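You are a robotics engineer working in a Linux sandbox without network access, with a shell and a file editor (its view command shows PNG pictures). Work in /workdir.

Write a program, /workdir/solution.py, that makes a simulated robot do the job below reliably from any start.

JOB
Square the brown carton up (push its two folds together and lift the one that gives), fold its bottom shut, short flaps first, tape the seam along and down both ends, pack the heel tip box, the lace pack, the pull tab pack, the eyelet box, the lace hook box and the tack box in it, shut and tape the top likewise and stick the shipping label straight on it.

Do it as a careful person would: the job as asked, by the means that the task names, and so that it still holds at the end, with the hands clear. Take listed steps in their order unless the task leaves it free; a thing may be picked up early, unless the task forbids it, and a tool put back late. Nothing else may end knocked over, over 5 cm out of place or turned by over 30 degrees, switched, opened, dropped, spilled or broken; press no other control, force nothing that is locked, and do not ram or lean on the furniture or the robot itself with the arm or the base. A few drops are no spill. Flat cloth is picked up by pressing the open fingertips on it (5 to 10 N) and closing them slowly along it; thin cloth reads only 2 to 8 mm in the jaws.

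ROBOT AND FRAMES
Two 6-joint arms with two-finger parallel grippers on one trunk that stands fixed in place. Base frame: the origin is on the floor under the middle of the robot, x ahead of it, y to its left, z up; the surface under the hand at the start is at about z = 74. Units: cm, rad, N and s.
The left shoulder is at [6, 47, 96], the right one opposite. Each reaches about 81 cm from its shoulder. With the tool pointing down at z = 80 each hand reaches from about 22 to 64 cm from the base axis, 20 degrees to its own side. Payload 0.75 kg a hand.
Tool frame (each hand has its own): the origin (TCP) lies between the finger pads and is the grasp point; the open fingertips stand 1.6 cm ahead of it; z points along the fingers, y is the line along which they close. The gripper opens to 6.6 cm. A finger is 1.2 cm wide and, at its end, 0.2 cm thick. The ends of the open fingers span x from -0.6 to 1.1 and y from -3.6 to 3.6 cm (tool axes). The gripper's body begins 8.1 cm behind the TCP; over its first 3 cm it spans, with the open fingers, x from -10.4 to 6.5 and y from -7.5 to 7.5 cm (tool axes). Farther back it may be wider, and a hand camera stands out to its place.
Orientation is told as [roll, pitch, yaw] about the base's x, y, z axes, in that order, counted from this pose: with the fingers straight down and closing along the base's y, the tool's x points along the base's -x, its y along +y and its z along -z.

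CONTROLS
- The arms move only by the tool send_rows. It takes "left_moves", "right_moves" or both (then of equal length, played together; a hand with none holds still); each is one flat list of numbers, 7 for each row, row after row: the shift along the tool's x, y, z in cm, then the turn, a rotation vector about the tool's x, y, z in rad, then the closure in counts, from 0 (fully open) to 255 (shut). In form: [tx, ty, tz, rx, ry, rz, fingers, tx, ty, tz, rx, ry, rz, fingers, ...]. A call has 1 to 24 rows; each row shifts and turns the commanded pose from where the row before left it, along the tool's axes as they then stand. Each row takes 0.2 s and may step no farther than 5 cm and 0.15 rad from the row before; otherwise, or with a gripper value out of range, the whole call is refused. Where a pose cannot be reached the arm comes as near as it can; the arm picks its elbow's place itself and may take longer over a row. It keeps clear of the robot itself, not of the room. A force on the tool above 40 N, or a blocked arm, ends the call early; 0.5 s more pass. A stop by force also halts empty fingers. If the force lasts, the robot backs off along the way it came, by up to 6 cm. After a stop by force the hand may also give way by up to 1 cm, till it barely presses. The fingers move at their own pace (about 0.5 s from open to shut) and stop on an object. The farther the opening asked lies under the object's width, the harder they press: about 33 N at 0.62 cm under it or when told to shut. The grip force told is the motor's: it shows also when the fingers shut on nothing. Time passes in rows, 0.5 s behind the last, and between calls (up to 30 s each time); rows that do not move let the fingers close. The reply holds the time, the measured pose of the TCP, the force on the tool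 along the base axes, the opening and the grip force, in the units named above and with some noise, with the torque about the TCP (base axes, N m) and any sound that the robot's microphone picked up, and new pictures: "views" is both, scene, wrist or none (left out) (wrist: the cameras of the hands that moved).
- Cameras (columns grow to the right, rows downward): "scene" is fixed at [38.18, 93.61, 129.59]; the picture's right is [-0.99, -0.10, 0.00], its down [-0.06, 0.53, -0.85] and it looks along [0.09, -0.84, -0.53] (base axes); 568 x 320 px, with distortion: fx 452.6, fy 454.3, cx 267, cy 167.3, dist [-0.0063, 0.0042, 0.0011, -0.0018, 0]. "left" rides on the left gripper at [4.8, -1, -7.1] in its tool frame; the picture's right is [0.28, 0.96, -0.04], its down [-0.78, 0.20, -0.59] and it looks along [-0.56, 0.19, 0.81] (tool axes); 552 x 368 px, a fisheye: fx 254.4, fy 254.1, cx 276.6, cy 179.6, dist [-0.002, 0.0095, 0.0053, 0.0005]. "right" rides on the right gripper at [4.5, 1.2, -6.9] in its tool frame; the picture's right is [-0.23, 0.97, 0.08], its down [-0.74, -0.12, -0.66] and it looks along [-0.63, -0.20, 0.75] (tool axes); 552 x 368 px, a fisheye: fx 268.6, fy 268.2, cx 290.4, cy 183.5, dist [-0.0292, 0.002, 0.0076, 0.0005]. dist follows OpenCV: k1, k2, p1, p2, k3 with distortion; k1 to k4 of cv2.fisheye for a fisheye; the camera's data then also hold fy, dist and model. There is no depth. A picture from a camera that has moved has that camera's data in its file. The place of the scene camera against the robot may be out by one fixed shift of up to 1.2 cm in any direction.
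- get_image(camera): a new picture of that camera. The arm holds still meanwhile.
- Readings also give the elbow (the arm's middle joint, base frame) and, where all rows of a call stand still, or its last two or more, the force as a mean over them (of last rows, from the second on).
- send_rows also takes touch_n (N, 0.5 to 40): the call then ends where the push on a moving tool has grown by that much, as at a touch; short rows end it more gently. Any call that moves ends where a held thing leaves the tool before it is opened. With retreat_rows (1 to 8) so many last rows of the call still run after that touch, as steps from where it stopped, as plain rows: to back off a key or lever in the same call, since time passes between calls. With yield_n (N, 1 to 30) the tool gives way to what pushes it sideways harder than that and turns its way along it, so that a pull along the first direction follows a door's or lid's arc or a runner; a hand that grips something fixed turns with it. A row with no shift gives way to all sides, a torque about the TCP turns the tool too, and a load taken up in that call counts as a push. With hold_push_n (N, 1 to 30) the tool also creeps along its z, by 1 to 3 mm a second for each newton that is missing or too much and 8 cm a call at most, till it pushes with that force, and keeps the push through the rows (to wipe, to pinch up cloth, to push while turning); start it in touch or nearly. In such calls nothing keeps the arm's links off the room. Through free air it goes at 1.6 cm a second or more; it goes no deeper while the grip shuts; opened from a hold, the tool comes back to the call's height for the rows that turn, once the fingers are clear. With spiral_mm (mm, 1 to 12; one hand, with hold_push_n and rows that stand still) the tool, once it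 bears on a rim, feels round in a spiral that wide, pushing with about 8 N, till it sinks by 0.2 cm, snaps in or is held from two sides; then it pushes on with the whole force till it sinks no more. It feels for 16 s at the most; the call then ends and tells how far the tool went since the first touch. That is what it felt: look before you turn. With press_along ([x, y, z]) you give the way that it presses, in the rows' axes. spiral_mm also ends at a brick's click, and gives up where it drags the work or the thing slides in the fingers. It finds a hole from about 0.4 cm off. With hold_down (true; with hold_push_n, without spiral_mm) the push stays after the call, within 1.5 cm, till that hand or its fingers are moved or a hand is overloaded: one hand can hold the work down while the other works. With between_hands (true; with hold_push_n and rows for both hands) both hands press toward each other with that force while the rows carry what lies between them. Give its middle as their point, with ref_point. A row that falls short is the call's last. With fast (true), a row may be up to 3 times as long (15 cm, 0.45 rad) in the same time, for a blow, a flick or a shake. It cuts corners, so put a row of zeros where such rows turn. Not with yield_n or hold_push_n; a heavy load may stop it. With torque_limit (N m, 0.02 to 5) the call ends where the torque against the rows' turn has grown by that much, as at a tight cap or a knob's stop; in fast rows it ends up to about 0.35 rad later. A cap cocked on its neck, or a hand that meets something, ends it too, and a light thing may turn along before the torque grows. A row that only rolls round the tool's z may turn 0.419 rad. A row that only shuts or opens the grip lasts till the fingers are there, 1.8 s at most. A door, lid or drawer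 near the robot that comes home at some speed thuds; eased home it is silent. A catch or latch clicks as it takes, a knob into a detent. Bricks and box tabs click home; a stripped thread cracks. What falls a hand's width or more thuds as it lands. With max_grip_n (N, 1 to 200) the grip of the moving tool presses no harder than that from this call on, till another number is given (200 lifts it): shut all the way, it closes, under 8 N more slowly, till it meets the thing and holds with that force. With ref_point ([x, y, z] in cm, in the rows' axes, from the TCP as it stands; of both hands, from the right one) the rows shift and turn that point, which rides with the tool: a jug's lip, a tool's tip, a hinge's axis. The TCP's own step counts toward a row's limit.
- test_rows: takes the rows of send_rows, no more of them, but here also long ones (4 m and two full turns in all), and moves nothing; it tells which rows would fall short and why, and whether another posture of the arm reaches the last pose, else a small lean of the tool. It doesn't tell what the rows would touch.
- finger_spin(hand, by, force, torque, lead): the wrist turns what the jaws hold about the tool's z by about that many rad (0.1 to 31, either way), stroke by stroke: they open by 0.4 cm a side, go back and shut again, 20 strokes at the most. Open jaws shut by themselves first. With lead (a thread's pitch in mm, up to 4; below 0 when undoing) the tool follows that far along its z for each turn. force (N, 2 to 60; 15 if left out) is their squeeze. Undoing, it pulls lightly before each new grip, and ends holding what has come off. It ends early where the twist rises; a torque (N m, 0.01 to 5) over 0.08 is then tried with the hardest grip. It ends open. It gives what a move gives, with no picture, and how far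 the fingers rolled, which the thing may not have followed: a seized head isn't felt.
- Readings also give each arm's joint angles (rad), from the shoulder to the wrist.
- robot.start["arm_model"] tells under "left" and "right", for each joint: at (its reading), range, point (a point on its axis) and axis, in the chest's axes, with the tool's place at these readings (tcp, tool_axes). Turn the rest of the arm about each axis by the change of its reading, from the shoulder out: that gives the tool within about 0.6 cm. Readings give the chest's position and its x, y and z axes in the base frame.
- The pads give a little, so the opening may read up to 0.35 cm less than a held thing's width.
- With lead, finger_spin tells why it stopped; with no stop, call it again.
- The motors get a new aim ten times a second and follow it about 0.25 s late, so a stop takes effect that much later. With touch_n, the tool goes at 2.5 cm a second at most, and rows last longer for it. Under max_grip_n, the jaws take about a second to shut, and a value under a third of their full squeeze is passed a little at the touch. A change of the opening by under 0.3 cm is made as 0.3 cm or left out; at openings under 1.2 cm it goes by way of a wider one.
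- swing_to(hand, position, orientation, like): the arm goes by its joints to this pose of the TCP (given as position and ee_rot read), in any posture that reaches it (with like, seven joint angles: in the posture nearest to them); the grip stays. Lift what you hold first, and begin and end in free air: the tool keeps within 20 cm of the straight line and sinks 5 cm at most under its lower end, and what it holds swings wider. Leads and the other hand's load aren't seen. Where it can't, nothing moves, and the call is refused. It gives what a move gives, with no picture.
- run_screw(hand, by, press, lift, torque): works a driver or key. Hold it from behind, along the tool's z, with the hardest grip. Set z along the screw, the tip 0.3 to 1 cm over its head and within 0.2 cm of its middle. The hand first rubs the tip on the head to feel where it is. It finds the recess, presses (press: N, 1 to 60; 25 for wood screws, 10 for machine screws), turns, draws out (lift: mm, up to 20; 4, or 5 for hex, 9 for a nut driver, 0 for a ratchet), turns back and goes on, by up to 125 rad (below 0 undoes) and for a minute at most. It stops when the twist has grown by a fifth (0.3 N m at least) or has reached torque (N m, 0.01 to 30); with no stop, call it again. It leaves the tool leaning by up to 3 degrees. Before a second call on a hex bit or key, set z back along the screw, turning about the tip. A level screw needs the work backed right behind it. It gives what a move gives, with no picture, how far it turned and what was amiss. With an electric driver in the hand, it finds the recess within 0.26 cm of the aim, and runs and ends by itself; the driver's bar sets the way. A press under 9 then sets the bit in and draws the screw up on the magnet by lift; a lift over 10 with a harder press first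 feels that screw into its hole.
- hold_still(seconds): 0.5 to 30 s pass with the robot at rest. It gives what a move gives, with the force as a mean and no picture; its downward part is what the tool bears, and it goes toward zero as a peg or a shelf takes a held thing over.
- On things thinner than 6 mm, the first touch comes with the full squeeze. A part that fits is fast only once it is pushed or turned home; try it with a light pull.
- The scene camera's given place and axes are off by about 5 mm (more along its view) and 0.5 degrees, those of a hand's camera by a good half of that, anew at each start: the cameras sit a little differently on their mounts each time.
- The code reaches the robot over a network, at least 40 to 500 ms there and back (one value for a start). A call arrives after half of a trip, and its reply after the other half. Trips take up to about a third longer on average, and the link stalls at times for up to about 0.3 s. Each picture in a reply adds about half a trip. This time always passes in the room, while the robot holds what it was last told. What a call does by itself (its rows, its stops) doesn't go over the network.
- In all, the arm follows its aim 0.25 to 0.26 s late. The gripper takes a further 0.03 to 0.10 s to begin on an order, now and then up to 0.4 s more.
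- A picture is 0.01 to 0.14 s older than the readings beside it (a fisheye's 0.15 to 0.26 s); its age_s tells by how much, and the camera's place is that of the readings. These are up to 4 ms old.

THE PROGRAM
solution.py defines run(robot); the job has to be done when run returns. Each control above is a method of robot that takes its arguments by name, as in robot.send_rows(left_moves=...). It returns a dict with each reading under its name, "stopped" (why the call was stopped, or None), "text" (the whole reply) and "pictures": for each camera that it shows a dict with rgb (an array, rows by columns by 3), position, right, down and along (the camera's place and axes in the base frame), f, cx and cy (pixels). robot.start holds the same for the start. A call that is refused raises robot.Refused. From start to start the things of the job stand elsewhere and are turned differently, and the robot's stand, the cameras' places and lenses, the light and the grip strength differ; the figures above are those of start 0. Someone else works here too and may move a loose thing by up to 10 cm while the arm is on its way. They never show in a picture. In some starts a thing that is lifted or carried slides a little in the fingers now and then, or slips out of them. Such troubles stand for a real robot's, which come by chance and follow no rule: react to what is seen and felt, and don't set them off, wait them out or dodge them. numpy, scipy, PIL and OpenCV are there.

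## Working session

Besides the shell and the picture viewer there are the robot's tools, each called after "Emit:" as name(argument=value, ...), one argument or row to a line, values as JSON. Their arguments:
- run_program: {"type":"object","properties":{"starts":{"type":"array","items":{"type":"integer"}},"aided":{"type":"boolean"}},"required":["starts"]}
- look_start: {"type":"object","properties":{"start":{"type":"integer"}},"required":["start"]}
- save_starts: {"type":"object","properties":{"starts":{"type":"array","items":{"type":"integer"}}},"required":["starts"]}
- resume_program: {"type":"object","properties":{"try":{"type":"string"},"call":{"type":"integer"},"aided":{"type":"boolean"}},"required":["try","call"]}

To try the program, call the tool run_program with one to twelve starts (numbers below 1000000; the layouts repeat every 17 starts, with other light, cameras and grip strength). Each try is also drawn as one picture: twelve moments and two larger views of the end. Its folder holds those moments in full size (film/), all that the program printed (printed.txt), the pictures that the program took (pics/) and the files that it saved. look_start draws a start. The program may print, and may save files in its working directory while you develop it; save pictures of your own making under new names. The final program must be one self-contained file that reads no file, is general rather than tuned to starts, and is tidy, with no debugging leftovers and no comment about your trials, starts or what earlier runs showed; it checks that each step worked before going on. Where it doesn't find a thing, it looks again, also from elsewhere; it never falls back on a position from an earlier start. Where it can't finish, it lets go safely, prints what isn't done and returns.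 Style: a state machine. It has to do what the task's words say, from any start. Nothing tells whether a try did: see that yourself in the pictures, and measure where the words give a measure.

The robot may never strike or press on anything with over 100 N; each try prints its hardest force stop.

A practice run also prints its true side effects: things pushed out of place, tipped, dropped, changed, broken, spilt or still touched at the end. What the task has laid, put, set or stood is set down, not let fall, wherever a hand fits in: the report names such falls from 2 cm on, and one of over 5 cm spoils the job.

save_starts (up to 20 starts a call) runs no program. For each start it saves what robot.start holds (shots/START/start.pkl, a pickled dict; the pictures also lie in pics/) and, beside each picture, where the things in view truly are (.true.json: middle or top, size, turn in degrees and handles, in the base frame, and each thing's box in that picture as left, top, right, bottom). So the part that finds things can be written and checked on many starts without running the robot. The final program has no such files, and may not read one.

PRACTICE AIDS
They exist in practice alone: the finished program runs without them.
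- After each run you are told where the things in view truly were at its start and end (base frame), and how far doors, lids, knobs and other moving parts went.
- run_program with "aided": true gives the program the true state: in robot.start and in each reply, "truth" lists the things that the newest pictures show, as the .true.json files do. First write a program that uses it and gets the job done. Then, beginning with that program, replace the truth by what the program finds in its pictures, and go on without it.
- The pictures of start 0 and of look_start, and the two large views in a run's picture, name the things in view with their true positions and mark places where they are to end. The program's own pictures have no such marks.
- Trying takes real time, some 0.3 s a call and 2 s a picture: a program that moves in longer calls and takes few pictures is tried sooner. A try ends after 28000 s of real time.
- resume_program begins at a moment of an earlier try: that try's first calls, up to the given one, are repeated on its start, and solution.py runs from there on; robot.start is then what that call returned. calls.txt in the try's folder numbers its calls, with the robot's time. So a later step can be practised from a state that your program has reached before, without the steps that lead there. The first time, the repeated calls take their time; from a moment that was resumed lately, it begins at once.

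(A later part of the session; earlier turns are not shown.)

```bash
cd /workdir && cat src/a_base.py src/b_model.py
```

```text
import math
import numpy as np
import cv2
from scipy.spatial.transform import Rotation

UP = np.array([0.0, 0.0, 1.0])
FINGERS_DOWN = np.diag([-1.0, 1.0, -1.0])
SIDES = ("left", "right")
rad = math.radians


def vec(*a):
    return np.array(a, float)


def unit(v):
    v = np.asarray(v, float)
    return v / (np.linalg.norm(v, axis=-1, keepdims=True) + 1e-12)


def norm(v):
    return float(np.linalg.norm(v))


def wrap(a, period=2 * math.pi):
    return (a + period / 2) % period - period / 2


def turn(v):
    return cv2.Rodrigues(np.asarray(v, float).reshape(3))[0]


def turn_of(R):
    return Rotation.from_matrix(R).as_rotvec()


def rx(a):
    c, s = math.cos(a), math.sin(a)
    return np.array([[1, 0, 0], [0, c, -s], [0, s, c]])


def ry(a):
    c, s = math.cos(a), math.sin(a)
    return np.array([[c, 0, s], [0, 1, 0], [-s, 0, c]])


def rz(a):
    c, s = math.cos(a), math.sin(a)
    return np.array([[c, -s, 0], [s, c, 0], [0, 0, 1]])


def aim(heading, dip, spin=0.0):
    """Tool axes with the fingers toward a heading, dipped below level and spun about themselves (degrees)."""
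    return rz(rad(heading)) @ ry(rad(90 + dip)) @ rz(rad(spin))


def axes(z, x=None, y=None):
    """Tool axes from the way the fingers point and a hint for x or y."""
    z = unit(z)
    if x is None:
        x = np.cross(y, z)
    x = unit(x - z * np.dot(x, z))
    return np.column_stack([x, np.cross(z, x), z])


class Pose:
    def __init__(self, p=(0, 0, 0), R=None):
        self.p = np.array(p, float)
        self.R = np.eye(3) if R is None else np.array(R, float)

    def __mul__(self, other):
        return Pose(self.p + self.R @ other.p, self.R @ other.R)

    def __call__(self, *points):
        points = points[0] if len(points) == 1 else points
        return np.asarray(points, float) @ self.R.T + self.p

    def inv(self):
        return Pose(-self.R.T @ self.p, self.R.T)

    def moved(self, shift):
        return Pose(self.p + shift, self.R)

    def ahead(self, d):
        return self.moved(self.R[:, 2] * d)

    def toward(self, other, s):
        return Pose(self.p + s * (other.p - self.p), self.R @ turn(s * turn_of(self.R.T @ other.R)))

    def __repr__(self):
        return "%s z%s x%s" % (np.round(self.p, 2), np.round(self.R[:, 2], 3), np.round(self.R[:, 0], 3))


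class Camera:
    """A picture with its lens and its place."""

    def __init__(self, data):
        self.rgb = np.ascontiguousarray(np.asarray(data["rgb"], np.uint8))
        self.h, self.w = self.rgb.shape[:2]
        u, _, vt = np.linalg.svd(np.column_stack([data["right"], data["down"], data["along"]]))
        self.pose = Pose(data["position"], u @ vt)
        self.f = vec(data["f"], data.get("fy", data["f"]))
        self.c = vec(data["cx"], data["cy"])
        self.k = np.r_[np.asarray(data.get("dist", ()), float), np.zeros(5)]
        self.fisheye = data.get("model") == "fisheye"

    def pixels_of(self, q):
        k = self.k
        if self.fisheye:
            r = np.hypot(q[..., 0], q[..., 1]) + 1e-9
            t = np.arctan2(r, q[..., 2])
            s = np.minimum(t, 1.4) ** 2
            d = t * (1 + s * (k[0] + s * (k[1] + s * (k[2] + s * k[3]))))
            return q[..., :2] * (d / r)[..., None] * self.f + self.c
        z = np.maximum(q[..., 2], 1e-3)
        x, y = q[..., 0] / z, q[..., 1] / z
        s = np.minimum(x * x + y * y, 2.0)
        g = 1 + s * (k[0] + s * (k[1] + s * k[4]))
        u = x * g + 2 * k[2] * x * y + k[3] * (s + 2 * x * x)
        v = y * g + k[2] * (s + 2 * y * y) + 2 * k[3] * x * y
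        return np.stack([u, v], -1) * self.f + self.c

    def project(self, points):
        return self.pixels_of((np.asarray(points, float) - self.pose.p) @ self.pose.R)

    def rays(self, pixels):
        m = (np.asarray(pixels, float) - self.c) / self.f
        k = self.k
        if self.fisheye:
            d = np.linalg.norm(m, axis=-1) + 1e-9
            t = d.copy()
            for _ in range(8):
                s = np.minimum(t, 1.4) ** 2
                t = d / (1 + s * (k[0] + s * (k[1] + s * (k[2] + s * k[3]))))
            q = np.concatenate([m * (np.sin(t) / d)[..., None], np.cos(t)[..., None]], -1)
        else:
            q = np.concatenate([m, np.ones_like(m[..., :1])], -1)
            for _ in range(5):
                q[..., :2] += m - (self.pixels_of(q) - self.c) / self.f
        return unit(q) @ self.pose.R.T

    def on_level(self, pixels, z):
        d = self.rays(pixels)
        return self.pose.p + d * ((z - self.pose.p[2]) / np.minimum(d[..., 2:], -1e-3))


def spins(angles, axis):
    """Turns about the y (1) or z (2) axis, one for each angle."""
    c, s = np.cos(angles), np.sin(angles)
    i, j = (axis + 1) % 3, (axis + 2) % 3
    R = np.zeros(np.shape(angles) + (3, 3))
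    R[..., axis, axis], R[..., i, i], R[..., j, j], R[..., i, j], R[..., j, i] = 1, c, c, -s, s
    return R


class Linkage:
    """Joint angles of one arm for tool poses, and the other way round."""
    UPPER, FORE, HAND, CRANK = 30.58, 30.0, 19.97, 0.196
    LOW = vec(-3.054, -1.815, 0.035, -3.054, -1.833, -3.054)
    HIGH = vec(3.054, 1.222, 3.107, 3.054, 2.199, 3.054)

    def __init__(self, side, shoulder):
        self.sign = 1.0 if side == "right" else -1.0
        self.shoulder = np.array(shoulder, float)

    def stretch(self, pose):
        return norm(pose.ahead(-self.HAND).p - self.shoulder)

    def solve(self, p, R):
        """Both postures (wrist bent one way or the other) for each of the poses."""
        w = p - self.HAND * R[..., 2] - self.shoulder
        d = np.clip(np.linalg.norm(w, axis=-1), 1, self.UPPER + self.FORE - 1e-6)
        az = np.arctan2(w[..., 1], w[..., 0])
        line = np.arctan2(np.hypot(w[..., 0], w[..., 1]), w[..., 2])
        upper = line - np.arccos((self.UPPER ** 2 + d * d - self.FORE ** 2) / (2 * self.UPPER * d))
        fore = line + np.arccos((self.FORE ** 2 + d * d - self.UPPER ** 2) / (2 * self.FORE * d))
        m = np.swapaxes(spins(az, 2) @ spins(fore, 1), -1, -2) @ R
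        bend = np.arccos(np.clip(m[..., 2, 2], -1, 1))
        roll, spin = np.arctan2(m[..., 1, 2], m[..., 0, 2]), np.arctan2(m[..., 2, 1], -m[..., 2, 0])
        s, lift = self.sign, upper - self.CRANK
        return np.array([np.stack([s * az, lift, fore - lift, s * wrap(roll + flip), way * bend, s * wrap(spin + flip)], -1)
                         for way, flip in ((1, 0), (-1, math.pi))])

    def sweep(self, q):
        """Elbow, wrist and tool axes for each of the postures."""
        s = self.sign
        a = spins(s * q[..., 0], 2)
        elbow = self.shoulder + (a @ spins(q[..., 1] + self.CRANK, 1))[..., 2] * self.UPPER
        f = a @ spins(q[..., 1] + q[..., 2], 1)
        return elbow, elbow + f[..., 2] * self.FORE, f @ spins(s * q[..., 3], 2) @ spins(q[..., 4], 1) @ spins(s * q[..., 5], 2)

    def postures(self, pose):
        return self.solve(pose.p, pose.R)

    def frames(self, q):
        elbow, wrist, R = self.sweep(q)
        return elbow, wrist, Pose(wrist + R[:, 2] * self.HAND, R)

    def nearest(self, pose, q):
        """The posture for this pose that follows on from q."""
        return min(q + wrap(self.postures(pose) - q), key=lambda c: np.abs(c - q).sum())

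    def slack(self, q):
        """How far the nearest joint is from its stop; the stretched elbow counts as one."""
        return np.minimum(np.minimum(q - self.LOW, self.HIGH - q).min(-1), (q[..., 2] - self.CRANK - 0.25) / 2)

    def weight(self, q, carried=(0, (0, 0, 0))):
        """Torque of the arm's own weight, and of a mass at a place in the hand, about each joint, N m."""
        s = self.sign
        elbow, wrist, tool = self.frames(q)
        a = rz(s * q[0])
        f = a @ ry(q[1] + q[2])
        axis = np.array([s * UP, a[:, 1], a[:, 1], s * f[:, 2], (f @ rz(s * q[3]))[:, 1], s * tool.R[:, 2]])
        pivot = np.array([self.shoulder, self.shoulder, elbow, wrist, wrist, wrist])
        torque = np.zeros(6)
        for last, mass, p in ((1, 0.8, self.shoulder + (elbow - self.shoulder) * 0.68), (2, 0.5, elbow + (wrist - elbow) * 0.35),
                              (3, 0.41, elbow + (wrist - elbow) * 0.84), (4, 0.115, tool(0, 0, -15.3)), (5, 0.59, tool(-2.4, 0, -9.5)),
                              (5, carried[0], tool(carried[1]))):
            arm = p - pivot[:last + 1]
            torque[:last + 1] += 0.0981 * mass * (axis[:last + 1, 1] * arm[:, 0] - axis[:last + 1, 0] * arm[:, 1])
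        return torque


def pose_read(reply, side):
    roll, pitch, yaw = reply[side + "_ee_rot"]
    return Pose(reply[side + "_position"], rz(yaw) @ ry(pitch) @ rx(roll) @ FINGERS_DOWN)


def joints_read(reply, side):
    return np.delete(np.array(reply[side + "_joint angles"], float), 2)


class Boxes:
    """A thing made of boxes, each given as (pose, half sizes)."""
    CORNERS = np.array([[x, y, z] for x in (-1, 1) for y in (-1, 1) for z in (-1, 1)], float)

    def __init__(self, parts):
        self.parts = list(parts)
        self.p = np.array([a.p for a, _ in self.parts])
        self.R = np.array([a.R for a, _ in self.parts])
        self.half = np.array([h for _, h in self.parts], float)

    def place(self, index, local):
        return self.p[index] + np.einsum("nij,nj->ni", self.R[index], local)

    def corners(self):
        return self.p[:, None] + np.einsum("bij,bcj->bci", self.R, self.CORNERS * self.half[:, None])

    def depths(self, origin, rays):
        """How far each ray goes before it meets each box."""
        o = np.einsum("bij,bi->bj", self.R, origin - self.p)[:, None]
        d = rays @ self.R
        d[np.abs(d) < 1e-9] = 1e-9
        mid, wide = -o / d, self.half[:, None] / np.abs(d)
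        near, far = (mid - wide).max(2), (mid + wide).min(2)
        return np.where((near < far) & (far > 0), near, np.inf)

    def distance(self, points):
        """How far each point is from the nearest box (negative inside)."""
        flat = np.ascontiguousarray(points.reshape(-1, 3).T, np.float32)
        best = np.full(flat.shape[1], 99, np.float32)
        for p, R, half in zip(self.p, self.R, self.half):
            d = np.abs(np.float32(R.T) @ flat - np.float32(R.T @ p)[:, None]) - np.float32(half)[:, None]
            best = np.minimum(best, np.sqrt((np.maximum(d, 0) ** 2).sum(0)) + np.minimum(d.max(0), 0))
        return best.reshape(points.shape[:-1])

    def contour(self, cam, spacing):
        """Points of the visible contour edges: box, place in it, pixel, outward normal, depth of what lies behind."""
        eye = np.einsum("bij,bi->bj", self.R, cam.pose.p - self.p)
        rows = []
        for b, (e, h) in enumerate(zip(eye, self.half)):
            for k, i, j in ((0, 1, 2), (1, 2, 0), (2, 0, 1)):
                n = int(2 * h[k] / spacing)
                for si, sj in ((-1, -1), (-1, 1), (1, -1), (1, 1)):
                    if n and (si * e[i] > h[i]) != (sj * e[j] > h[j]):
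                        row = np.zeros((n, 10))
                        row[:, i], row[:, j] = si * h[i], sj * h[j]
                        row[:, k] = ((np.arange(n) + 0.5) * 2 / n - 1) * h[k]
                        row[:, 3 + k], row[:, 6 + i], row[:, 6 + j], row[:, 9] = 0.02, si * 0.02, sj * 0.02, b
                        rows.append(row)
        rows = np.vstack(rows)
        index, local = rows[:, 9].astype(int), rows[:, :3]
        points = self.place(index, local)
        uv = cam.project(points)
        normal = unit(cam.project(self.place(index, local + rows[:, 3:6])) - uv)[:, ::-1] * (1, -1)
        normal *= np.sign(((cam.project(self.place(index, local + rows[:, 6:9])) - uv) * normal).sum(1))[:, None]
        away = np.linalg.norm(points - cam.pose.p, axis=1)
        seen = self.depths(cam.pose.p, unit(points - cam.pose.p)).min(0) > away - 0.05
        seen &= (uv > 3).all(1) & (uv < (cam.w - 4, cam.h - 4)).all(1) & ((points - cam.pose.p) @ cam.pose.R[:, 2] > 0.3 * away)
        index, local, uv, normal = index[seen], local[seen], uv[seen], normal[seen]
        behind = self.depths(cam.pose.p, cam.rays(uv + 0.3 * normal)).min(0)
        behind = np.minimum(behind, self.depths(cam.pose.p, cam.rays(uv + 4 * normal)).min(0))
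        return index, local, uv, normal, behind - away[seen]


CARD, LONG, SHORT, FLAP = 0.38, 24.0, 17.0, 8.6
RIM = (5.06, 4.68, 5.06, 4.68)
FRONT, RIGHT, BACK, LEFT = range(4)
BOTTOM, TOP = -1, 1
INSET = (0.38, 0.36)


def wall_frames(pose, corner=math.pi / 2):
    """Frames in the middle of the front, right, back and left wall: x along it, y outward, z to the top."""
    a, b = vec(-LONG / 2, SHORT / 2, 0), vec(LONG / 2, SHORT / 2, 0)
    side = SHORT * vec(math.cos(corner), -math.sin(corner), 0)
    ring = [a, b, b + side, a + side, a]
    frames = []
    for p, q in zip(ring, ring[1:]):
        R = axes(UP, x=q - p)
        frames.append(pose * Pose((p + q) / 2 + R[:, 1] * CARD / 2, R))
    return frames


def flap_frame(wall, k, end, fold):
    """Frame on a flap's crease: x along it, y out of its outer face, z to its free edge."""
    return wall * Pose((0, 0, end * RIM[k]), (np.eye(3) if end == TOP else ry(math.pi)) @ rx(fold))


def carton_boxes(pose, corner=math.pi / 2, bottom=(0, 0, 0, 0), top=(0, 0, 0, 0)):
    """The four walls, the four bottom flaps and the four top flaps."""
    walls = wall_frames(pose, corner)
    wide = (LONG / 2, SHORT / 2) * 2
    parts = [(walls[k], (wide[k], CARD / 2, RIM[k])) for k in range(4)]
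    for end, folds in ((BOTTOM, bottom), (TOP, top)):
        parts += [(flap_frame(walls[k], k, end, folds[k]).ahead(FLAP / 2), (wide[k] - INSET[k % 2], CARD / 2, FLAP / 2))
                  for k in range(4)]
    return Boxes(parts)


def lying(x, y, yaw, table):
    """Pose of the carton when it lies on its front wall; yaw tells the way to its right wall."""
    return Pose((x, y, table + CARD + SHORT / 2), rz(yaw) @ rx(-math.pi / 2))


class Carton:
    """Where the carton is and how its creases stand."""

    def __init__(self, pose, corner, folds=np.zeros(8)):
        self.pose, self.corner, self.folds = pose, corner, np.array(folds, float)

    def flaps(self, end):
        return self.folds[:4] if end == BOTTOM else self.folds[4:]

    def boxes(self):
        return carton_boxes(self.pose, self.corner, self.flaps(BOTTOM), self.flaps(TOP))

    def middle(self):
        return self.pose(SHORT / 2 * math.cos(self.corner), SHORT / 2 * (1 - math.sin(self.corner)), 0)

    def crease(self, k, end, fold=0.0):
        return flap_frame(wall_frames(self.pose, self.corner)[k], k, end, fold)

    def upper_end(self):
        return TOP if self.pose.R[2, 2] > 0 else BOTTOM

    def lid(self):
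        """Frame on the outer face of the upper end when shut: x along the seam toward the robot, y to the right arm."""
        along = self.pose.R[:, 0] * np.sign(self.pose.R[:, 0] @ (-1, 0.4, 0))
        return Pose(self.middle() + UP * (RIM[FRONT] + CARD / 2), axes(UP, x=along))

    def facing(self, x, y):
        """The wall that faces this way in the lid's frame."""
        return int(np.argmax([wall.R[:, 1] @ self.lid().R @ (x, y, 0) for wall in wall_frames(self.pose, self.corner)]))


def standing(middle, yaw, end, folds=np.zeros(8)):
    """The square carton with one end up; yaw tells the way to its right wall."""
    return Carton(Pose(middle, rz(yaw) @ (np.eye(3) if end == TOP else rx(math.pi))), math.pi / 2, folds)


ROLLER, ROLL = 1.2, 5.3
ROLL_AXLE, HANDLE = vec(-10.5, 5.95, 0), vec(-23.3, 3.3, 0)
GUN_BALLS = np.array([(0, 0, w, 1.25) for w in (-1.6, 0, 1.6)] + [(-1.7, 1.7, w, 1.2) for w in (-1.6, 0, 1.6)] + [(-4.6, 2.7, 0, 2.8)]
                     + [(*(ROLL_AXLE + rz(a)[:, 0] * 2.8), 2.9) for a in np.arange(6) * math.pi / 3]
                     + [(*(HANDLE + (u, 0, 0)), 1.8) for u in (-4.8, -2.4, 0, 2.4, 4.8)])


def gun_parts(pose):
    """The tape gun. Its frame sits in the roller: x toward the nose, y to the blade's side, z along the axle."""
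    parts = [(Pose(HANDLE), (6.2, 1.1, 1.7)), (Pose((-3.3, 2.6, 0), rz(-0.7)), (5.4, 1.6, 2.7))]
    parts += [(Pose(ROLL_AXLE, rz(a)), (4.9, 2.2, 2.9)) for a in np.arange(4) * math.pi / 4]
    return [(pose * p, half) for p, half in parts]


FINGER_BALLS = np.array([(0.0, 0.15, 1.25, 0.35), (0.5, 0.15, 1.25, 0.35), (0.25, 0.45, 0.3, 0.8), (-0.5, 0.75, -1.1, 0.8),
                         (0.8, 0.75, -1.1, 0.8), (-0.8, 1.1, -2.6, 1.05), (1.0, 1.1, -2.6, 1.05), (-1.4, 1.4, -4.5, 1.2),
                         (1.3, 1.4, -4.5, 1.2), (-2.2, 1.7, -6.8, 1.35), (1.2, 1.7, -6.8, 1.35)])
FINGER_ENDS = 14


def hand_balls(side, width):
    """Balls (x, y, z, radius) that fill a gripper, the fingertips first."""
    eye = 1.3 if side == "right" else -1.3
    balls = [(x, s * (y + width / 2), z, r) for x, y, z, r in FINGER_BALLS for s in (-1, 1)]
    balls += [(x, y, -9.4, 1.75) for x in (-1.1, 0.4) for y in np.linspace(-5.9, 5.9, 6)]
    return np.array(balls + [(5.2, eye, -8.4, 1.45), (3.2, eye, -8.8, 0.9), (-8.6, 0, -11.7, 3.1), (-5, 0, -12.3, 1.7),
                             (-1.3, 0, -12.3, 3.1)])


def sample(image, pixels):
    pixels = np.asarray(pixels, np.float32)
    return cv2.remap(image, pixels[..., 0], pixels[..., 1], cv2.INTER_LINEAR, borderMode=cv2.BORDER_REPLICATE)
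```

```bash
cd /workdir && cat src/c_motion.py src/d_plan.py src/f_work.py
```

```text
TIP = 1.6
OPEN, SHUT = 0, 255


def tips(point, R, x=0.0, y=0.0):
    """Tool pose that puts the fingertips, or a spot beside them, at this point."""
    return Pose(np.asarray(point, float) - R @ (x, y, TIP), R)


def gap(width):
    """Closure that gives this opening."""
    return float(np.clip(255 * (1 - width / 6.6), 0, 255))


class Setback(Exception):
    """A step did not go as it should."""


class Arm:
    """One arm: where it truly is, where it is meant to be, and what it has been told."""
    FRICTION = vec(2.7, 10.0, 4.5, 3.2, 5.0, 3.8) / 1000
    BINDING = vec(0, 1.5, 0.7, 0, 0, 0) / 1000
    SAG = vec(0, 3.25, 1.7, 13, 8, 8) / 1000
    LINK_RADII = (4.2, 4.0, 3.5, 3.5, 3.0, 3.0, 4.5, 4.5, 3.5, 3.5)

    def __init__(self, side, start):
        self.side = side
        self.link = Linkage(side, np.add(start["chest position"], start["arm_model"][side]["point"][1]))
        self.offsets = np.zeros(6)
        self.mount_shift, self.mount_turn = np.zeros(3), np.zeros(3)
        self.grip = OPEN
        self.carry()
        self.read(start)
        self.rebase()

    def carry(self, balls=np.zeros((0, 4)), mass=(0, (0, 0, 0)), up=None):
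        """Note what the hand holds: its shape, its mass and middle, and the side of it that has to stay up."""
        self.load, self.mass, self.load_up = balls, mass, up

    def read(self, reply):
        self.reading = joints_read(reply, self.side)
        self.force = np.array(reply[self.side + "_contact_force"], float)
        self.torque = np.array(reply[self.side + "_ft_torque"], float)
        self.width = reply[self.side + "_width"]

    @property
    def q(self):
        return self.reading + self.offsets

    @property
    def pose(self):
        return self.link.frames(self.q)[2]

    @property
    def goal(self):
        return self.link.frames(self.goal_q)[2]

    def rebase(self):
        self.goal_q = self.q
        self.drift, self.trim = np.zeros(6), np.zeros(6)
        self.told = self.order(self.q, self.drift)

    def lead(self, q, drift):
        """How far the soft joints have to be asked beyond q to come to rest there."""
        weight = self.link.weight(q, self.mass)
        return (self.FRICTION + self.BINDING * np.abs(weight)) * drift - self.SAG * weight

    def order(self, q, drift):
        return self.link.frames(q - self.offsets + self.lead(q, drift) + self.trim)[2]

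    def balls(self, q, width=None):
        """Middles and radii of the balls of hand, load and links, for each of the postures."""
        elbow, wrist, R = self.link.sweep(np.asarray(q))
        own = np.vstack([hand_balls(self.side, self.width if width is None else width), self.load, (-0.7, 0, -16, 3.8)])
        hand = wrist[..., None, :] + (own[:, :3] + (0, 0, Linkage.HAND)) @ np.swapaxes(R, -1, -2)
        links = [wrist + (elbow - wrist) * s for s in np.linspace(0, 1, 7)]
        links += [elbow + (self.link.shoulder - elbow) * s for s in (0.2, 0.4, 0.6)]
        return np.concatenate([hand, np.stack(links, -2)], -2), np.r_[own[:, 3], self.LINK_RADII]

    def leg(self, q0, target, n):
        """Joint angles of n steps to a pose (in a straight line) or to a posture."""
        if isinstance(target, Pose):
            start, steps = self.link.frames(q0)[2], [q0]
            for i in range(n):
                steps.append(self.link.nearest(start.toward(target, (i + 1) / n), steps[-1]))
            return steps[1:]
        return [q0 + (target - q0) * (i + 1) / n for i in range(n)]

    def leg_rows(self, q0, target, pace):
        steps = [q0] + self.leg(q0, target, 8)
        poses = [self.link.frames(q)[2] for q in steps]
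        length = sum(norm(b.p - a.p) for a, b in zip(poses, poses[1:]))
        angle = sum(norm(turn_of(a.R.T @ b.R)) for a, b in zip(poses, poses[1:]))
        joints = np.abs(np.diff(steps, axis=0)).sum(0).max()
        return max(1, math.ceil(max(length / pace, angle / min(0.125, 0.05 + 0.04 * pace), joints / 0.25) - 1e-3))


class Body:
    """Both arms and the calls that move them."""

    def __init__(self, robot):
        self.robot = robot
        self.arms = {side: Arm(side, robot.start) for side in SIDES}
        self.left, self.right = self.arms["left"], self.arms["right"]
        self.reply = robot.start

    def take(self, reply):
        self.reply = reply
        for arm in self.arms.values():
            arm.read(reply)

    def move(self, left=None, right=None, pace=2.0, **options):
        """Play lists of stages: a pose, a posture or None (stay), alone or paired with a closure."""
        ways = {self.arms[s]: w if isinstance(w, list) else [w] for s, w in zip(SIDES, (left, right)) if w is not None}
        tracks = {arm: [(arm.goal_q, arm.drift, arm.grip, arm.told)] for arm in ways}
        for i in range(max(map(len, ways.values()))):
            stages = {}
            for arm, way in ways.items():
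                q, _, grip, _ = tracks[arm][-1]
                stage = way[i] if i < len(way) else None
                target, grip = stage if isinstance(stage, tuple) else (stage, grip)
                stages[arm] = q, q if target is None else target, grip
            n = max(arm.leg_rows(q, target, pace) for arm, (q, target, _) in stages.items())
            for arm, (q0, target, grip) in stages.items():
                for q in arm.leg(q0, target, n):
                    before, drift = tracks[arm][-1][:2]
                    drift = np.clip(drift + (q - before) / 0.003, -1, 1)
                    tracks[arm].append((q, drift, grip, arm.order(q, drift)))
        return self.play(tracks, options)

    def play(self, tracks, options):
        rows = []
        for i in range(1, len(next(iter(tracks.values())))):
            steps = [track[i - 1][3].inv() * track[i][3] for track in tracks.values()]
            n = 1 + int(max(max(norm(s.p) / 4.9, norm(turn_of(s.R)) / 0.148) for s in steps))
            rows += [{arm: track[i][:3] + (track[i - 1][3].toward(track[i][3], (j + 1) / n),) for arm, track in tracks.items()}
                     for j in range(n)]
        size = math.ceil(len(rows) / math.ceil(len(rows) / 24))
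        for first in range(0, len(rows), size):
            moves = {arm.side + "_moves": [] for arm in tracks}
            for row in rows[first:first + size]:
                for arm, state in row.items():
                    step = arm.told.inv() * state[3]
                    arm.goal_q, arm.drift, arm.grip, arm.told = state
                    moves[arm.side + "_moves"] += [float(v) for v in (*step.p, *turn_of(step.R), arm.grip)]
            self.take(self.robot.send_rows(**moves, **options))
            if self.reply["stopped"] or "out of reach" in self.reply["text"]:
                for arm in tracks:
                    self.anchor(arm)
                return False
        return True

    def anchor(self, arm):
        """Rows are relative: tell the arm its own pose once, so that the commanded pose is known."""
        arm.rebase()
        angles = Rotation.from_matrix(arm.told.R @ FINGERS_DOWN).as_euler("xyz")
        try:
            self.take(self.robot.swing_to(hand=arm.side, position=arm.told.p.tolist(), orientation=angles.tolist(),
                                          like=self.reply[arm.side + "_joint angles"]))
        except self.robot.Refused as e:
            print("   anchor refused", e)

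    def settle(self, *arms, within=0.15):
        """Correct what is left between the goal and the true pose."""
        for _ in range(3):
            off = [arm for arm in arms if norm(arm.goal.p - arm.pose.p) > within]
            if not off:
                return
            for arm in off:
                error = arm.goal_q - arm.q
                told = arm.link.nearest(arm.told, arm.reading) + arm.offsets
                back = (error * arm.drift < 0) & (np.abs(error) > 0.002)
                arm.drift = np.where(back, np.sign(error), arm.drift)
                arm.trim = np.where(back, arm.trim, told + error * (np.abs(error) > 0.001) - arm.goal_q - arm.lead(arm.goal_q, arm.drift))
            self.move(**{arm.side: [None] for arm in off})


FRAME = [(Pose((-10, 0, 63.3)), (30, 62, 20)), (Pose((6, 47, 88)), (7, 7, 10)), (Pose((6, -47, 88)), (7, 7, 10))]


def ball_gaps(a, ra, b, rb):
    """Least gap between two sets of balls."""
    d = (a ** 2).sum(-1)[..., None] + (b ** 2).sum(-1)[..., None, :] - 2 * a @ np.swapaxes(b, -1, -2)
    return (np.sqrt(np.maximum(d, 0)) - ra[:, None] - rb).min((-1, -2))


class Space:
    """What one arm has to keep clear of: things, the work (which its finger ends and load may touch) and the other arm."""
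    LEVER = vec(55, 55, 45, 22, 24, 12)

    def __init__(self, arm, things, work=(), other=None, width=None):
        self.arm, self.other, self.width = arm, other, width
        self.things, self.work = Boxes(list(things) + FRAME), Boxes(work)

    def clearance(self, q):
        c, r = self.arm.balls(q, self.width)
        links = len(Arm.LINK_RADII)
        free = (self.things.distance(c) - r).min(-1)
        body = np.r_[FINGER_ENDS:len(r) - links - 1 - len(self.arm.load), len(r) - links - 1:len(r)]
        free = np.minimum(free, (self.work.distance(c[..., body, :]) - r[body]).min(-1))
        free = np.minimum(free, ball_gaps(c[..., :-links - 1, :], r[:-links - 1], c[..., 2 - links:, :], r[2 - links:]))
        if self.other is not None:
            free = np.minimum(free, ball_gaps(c, r, *self.other) - 0.5)
        if self.arm.load_up is not None:
            free = np.minimum(free, 12 + 40 * (self.arm.link.sweep(q)[2] @ self.arm.load_up)[..., 2])
        return free

    def rate(self, ways, bias=0.0, margin=2.0):
        """Cost of each way (equally long lists of poses) in its better posture, and the joint angles along it."""
        link = self.arm.link
        q = link.solve(np.array([[a.p for a in way] for way in ways]), np.array([[a.R for a in way] for way in ways]))
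        q = np.unwrap(q, axis=2)
        slack = link.slack(q - self.arm.offsets).min(-1)
        bend = np.abs(q[..., 4]).min(-1)
        jump = np.abs(np.diff(q[..., 3], axis=2, prepend=q[..., :1, 3])).max(-1)
        cost = bias + 30 * np.maximum(0.25 - slack, 0) ** 2 + 15 * np.maximum(0.5 - bend, 0) ** 2
        cost = cost + 0.03 * np.abs(q[:, :, 0] - self.arm.goal_q).sum(-1) + 0.1 * (q[:, :, 0, 4] < 0)
        cost[(slack < 0.03) | (bend < 0.17) | (jump > 1.3)] = np.inf
        usable = np.isfinite(cost)
        if usable.any():
            free = self.clearance(q[usable]).min(-1)
            cost[usable] += 4 * (np.maximum(margin - free, 0) / margin) ** 2 + 20 * np.maximum(-free, 0)
        best, each = cost.argmin(0), np.arange(len(ways))
        return cost[best, each], q[best, each]

    def choose(self, ways, bias=0.0, margin=2.0, limit=10.0):
        """The number of the best way and the joint angles along it."""
        cost, q = self.rate(ways, np.asarray(bias), margin)
        best = int(cost.argmin())
        self.cost = cost[best]
        if self.cost > limit:
            raise Setback("the %s hand has no room to work" % self.arm.side)
        return best, q[best]

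    def route(self, start, end, margin=2.0):
        """Postures that lead from start to end through free air."""
        ends = self.clearance(np.array([start, end]))
        span = lambda a, b: np.linalg.norm((a - b) * self.LEVER, axis=-1)

        def reached(a, b):
            line = np.linspace(a, b, int(span(a, b) / 1.2) + 2)
            need = np.minimum(ends[0] + 0.04 * span(line, start), ends[1] + 0.04 * span(line, end)) - 0.15
            blocked = np.flatnonzero(self.clearance(line) < np.minimum(need, margin))
            return (line[max(blocked[0] - 2, 0)], False) if len(blocked) else (b, True)

        def branch(tree, i):
            return [] if i < 0 else branch(tree, tree[1][i]) + [tree[0][i]]

        def grow(tree, toward):
            i = int(span(np.array(tree[0]), toward).argmin())
            q, whole = reached(tree[0][i], toward)
            tree[0].append(q)
            tree[1].append(i)
            return q, whole

        if reached(start, end)[1]:
            return [end]
        chance = np.random.default_rng(0)
        low = np.maximum(Linkage.LOW + 0.2, (-0.9, -1.2, 0.7, -3, -1.6, -3))
        high = np.minimum(Linkage.HIGH - 0.2, (1.7, 1.0, 2.7, 3, 1.9, 3))
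        trees, found = (([start], [-1]), ([end], [-1])), []
        for n in range(900):
            spread = vec(0.4, 0.4, 0.4, 0.6, 0.6, 0.8) * min(0.5 + n / 60, 2.5)
            toward = start + (end - start) * chance.uniform(0, 1) + spread * (chance.normal(size=6) - (0, 0.7, 0.2, 0, 0, 0))
            if grow(trees[1 - n % 2], grow(trees[n % 2], np.clip(toward, low, high))[0])[1]:
                path = branch(trees[0], len(trees[0][0]) - 1) + branch(trees[1], len(trees[1][0]) - 1)[-2::-1]
                found.append(self.shorten(path, lambda a, b: reached(a, b)[1]))
            if len(found) >= 4 or (found and n > 100):
                return min(found, key=lambda path: span(np.array(path[1:]), np.array(path[:-1])).sum())[1:]
        raise Setback("the %s arm finds no free way" % self.arm.side)

    @staticmethod
    def shorten(path, open_between):
        for _ in range(3):
            i = 1
            while i < len(path) - 1:
                if open_between(path[i - 1], path[i + 1]):
                    del path[i]
                    continue
                nearer = 0.7 * path[i] + 0.15 * (path[i - 1] + path[i + 1])
                if open_between(path[i - 1], nearer) and open_between(nearer, path[i + 1]):
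                    path[i] = nearer
                i += 1
        return path


class Worker(Body):
    """The arms in the room: what stands where, and free moves round it."""

    def __init__(self, robot):
        super().__init__(robot)
        self.table = None
        self.carton = None
        self.things = {}

    def other(self, arm):
        return self.right if arm is self.left else self.left

    def space(self, arm, touch=(), without=(), width=None, other="now"):
        """The room for one arm; the parts of the carton go by their numbers."""
        groups = dict(self.things, table=[(Pose((60, 0, self.table - 10)), (60, 90, 10))])
        groups.update({k: [part] for k, part in enumerate(self.carton.boxes().parts if self.carton else ())})
        named = lambda name, names: name in names or (isinstance(name, int) and "carton" in names)
        parts = lambda touched: [part for name, group in groups.items() for part in group
                                 if not named(name, without) and named(name, touch) == touched]
        mate = self.other(arm)
        balls = None if other is None else mate.balls(mate.goal_q if isinstance(other, str) else other)
        return Space(arm, parts(False), parts(True), balls, width)

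    def go(self, arm, way, **options):
        return self.move(**{arm.side: way}, **options)

    def travel(self, arm, q, grip=None, pace=4.0, **room):
        """Bring an arm to a posture through free air, and set its fingers on the way."""
        grip = arm.grip if grip is None else grip
        for _ in range(3):
            width = max(arm.width, 6.6 * (1 - grip / 255))
            route = self.space(arm, width=width, **room).route(arm.goal_q, q)
            if self.go(arm, [(stage, grip) for point in route for stage in (point, None)], pace=pace):
                if np.abs(arm.q - q).max() < 0.12:
                    return
                self.anchor(arm)
        raise Setback("the %s arm does not get through" % arm.side)

    def both(self, pairs, **options):
        return self.move(*map(list, zip(*pairs)), **options)

    def plan_both(self, ways, bias=0.0, limit=12.0, **room):
        """The number of the best of these ways for both hands, and the two postures in which it begins."""
        rated = [self.space(arm, other=None, **room).rate([[pair[i] for pair in way] for way in ways])
                 for i, arm in enumerate(self.arms.values())]
        cost = rated[0][0] + rated[1][0] + bias
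        for i in np.flatnonzero(cost < limit):
            apart = ball_gaps(*self.left.balls(rated[0][1][i], room.get("width")),
                              *self.right.balls(rated[1][1][i], room.get("width"))).min()
            cost[i] += max(2.5 - apart, 0) ** 2 + 20 * max(0.5 - apart, 0)
        best = int(cost.argmin())
        self.cost = cost[best]
        if self.cost > limit:
            raise Setback("the hands have no room to work")
        return best, (rated[0][1][best][0], rated[1][1][best][0])

    def travel_both(self, postures, *grips):
        """Bring both arms to their postures, first the one that finds the other out of its way."""
        goals = dict(zip(self.arms.values(), postures))
        room = lambda arm: ball_gaps(*arm.balls(goals[arm]), *self.other(arm).balls(self.other(arm).goal_q))
        first = max(goals, key=room)
        if room(first) < 2:
            self.park(self.other(first))
        for arm in (first, self.other(first)):
            self.travel(arm, goals[arm], grips[-1 if arm is self.right else 0])

    def park(self, arm):
        self.travel(arm, arm.link.postures(Pose(arm.link.shoulder * (1, 0.9, 1) + (30, 0, 6), aim(0, 90)))[0])
```

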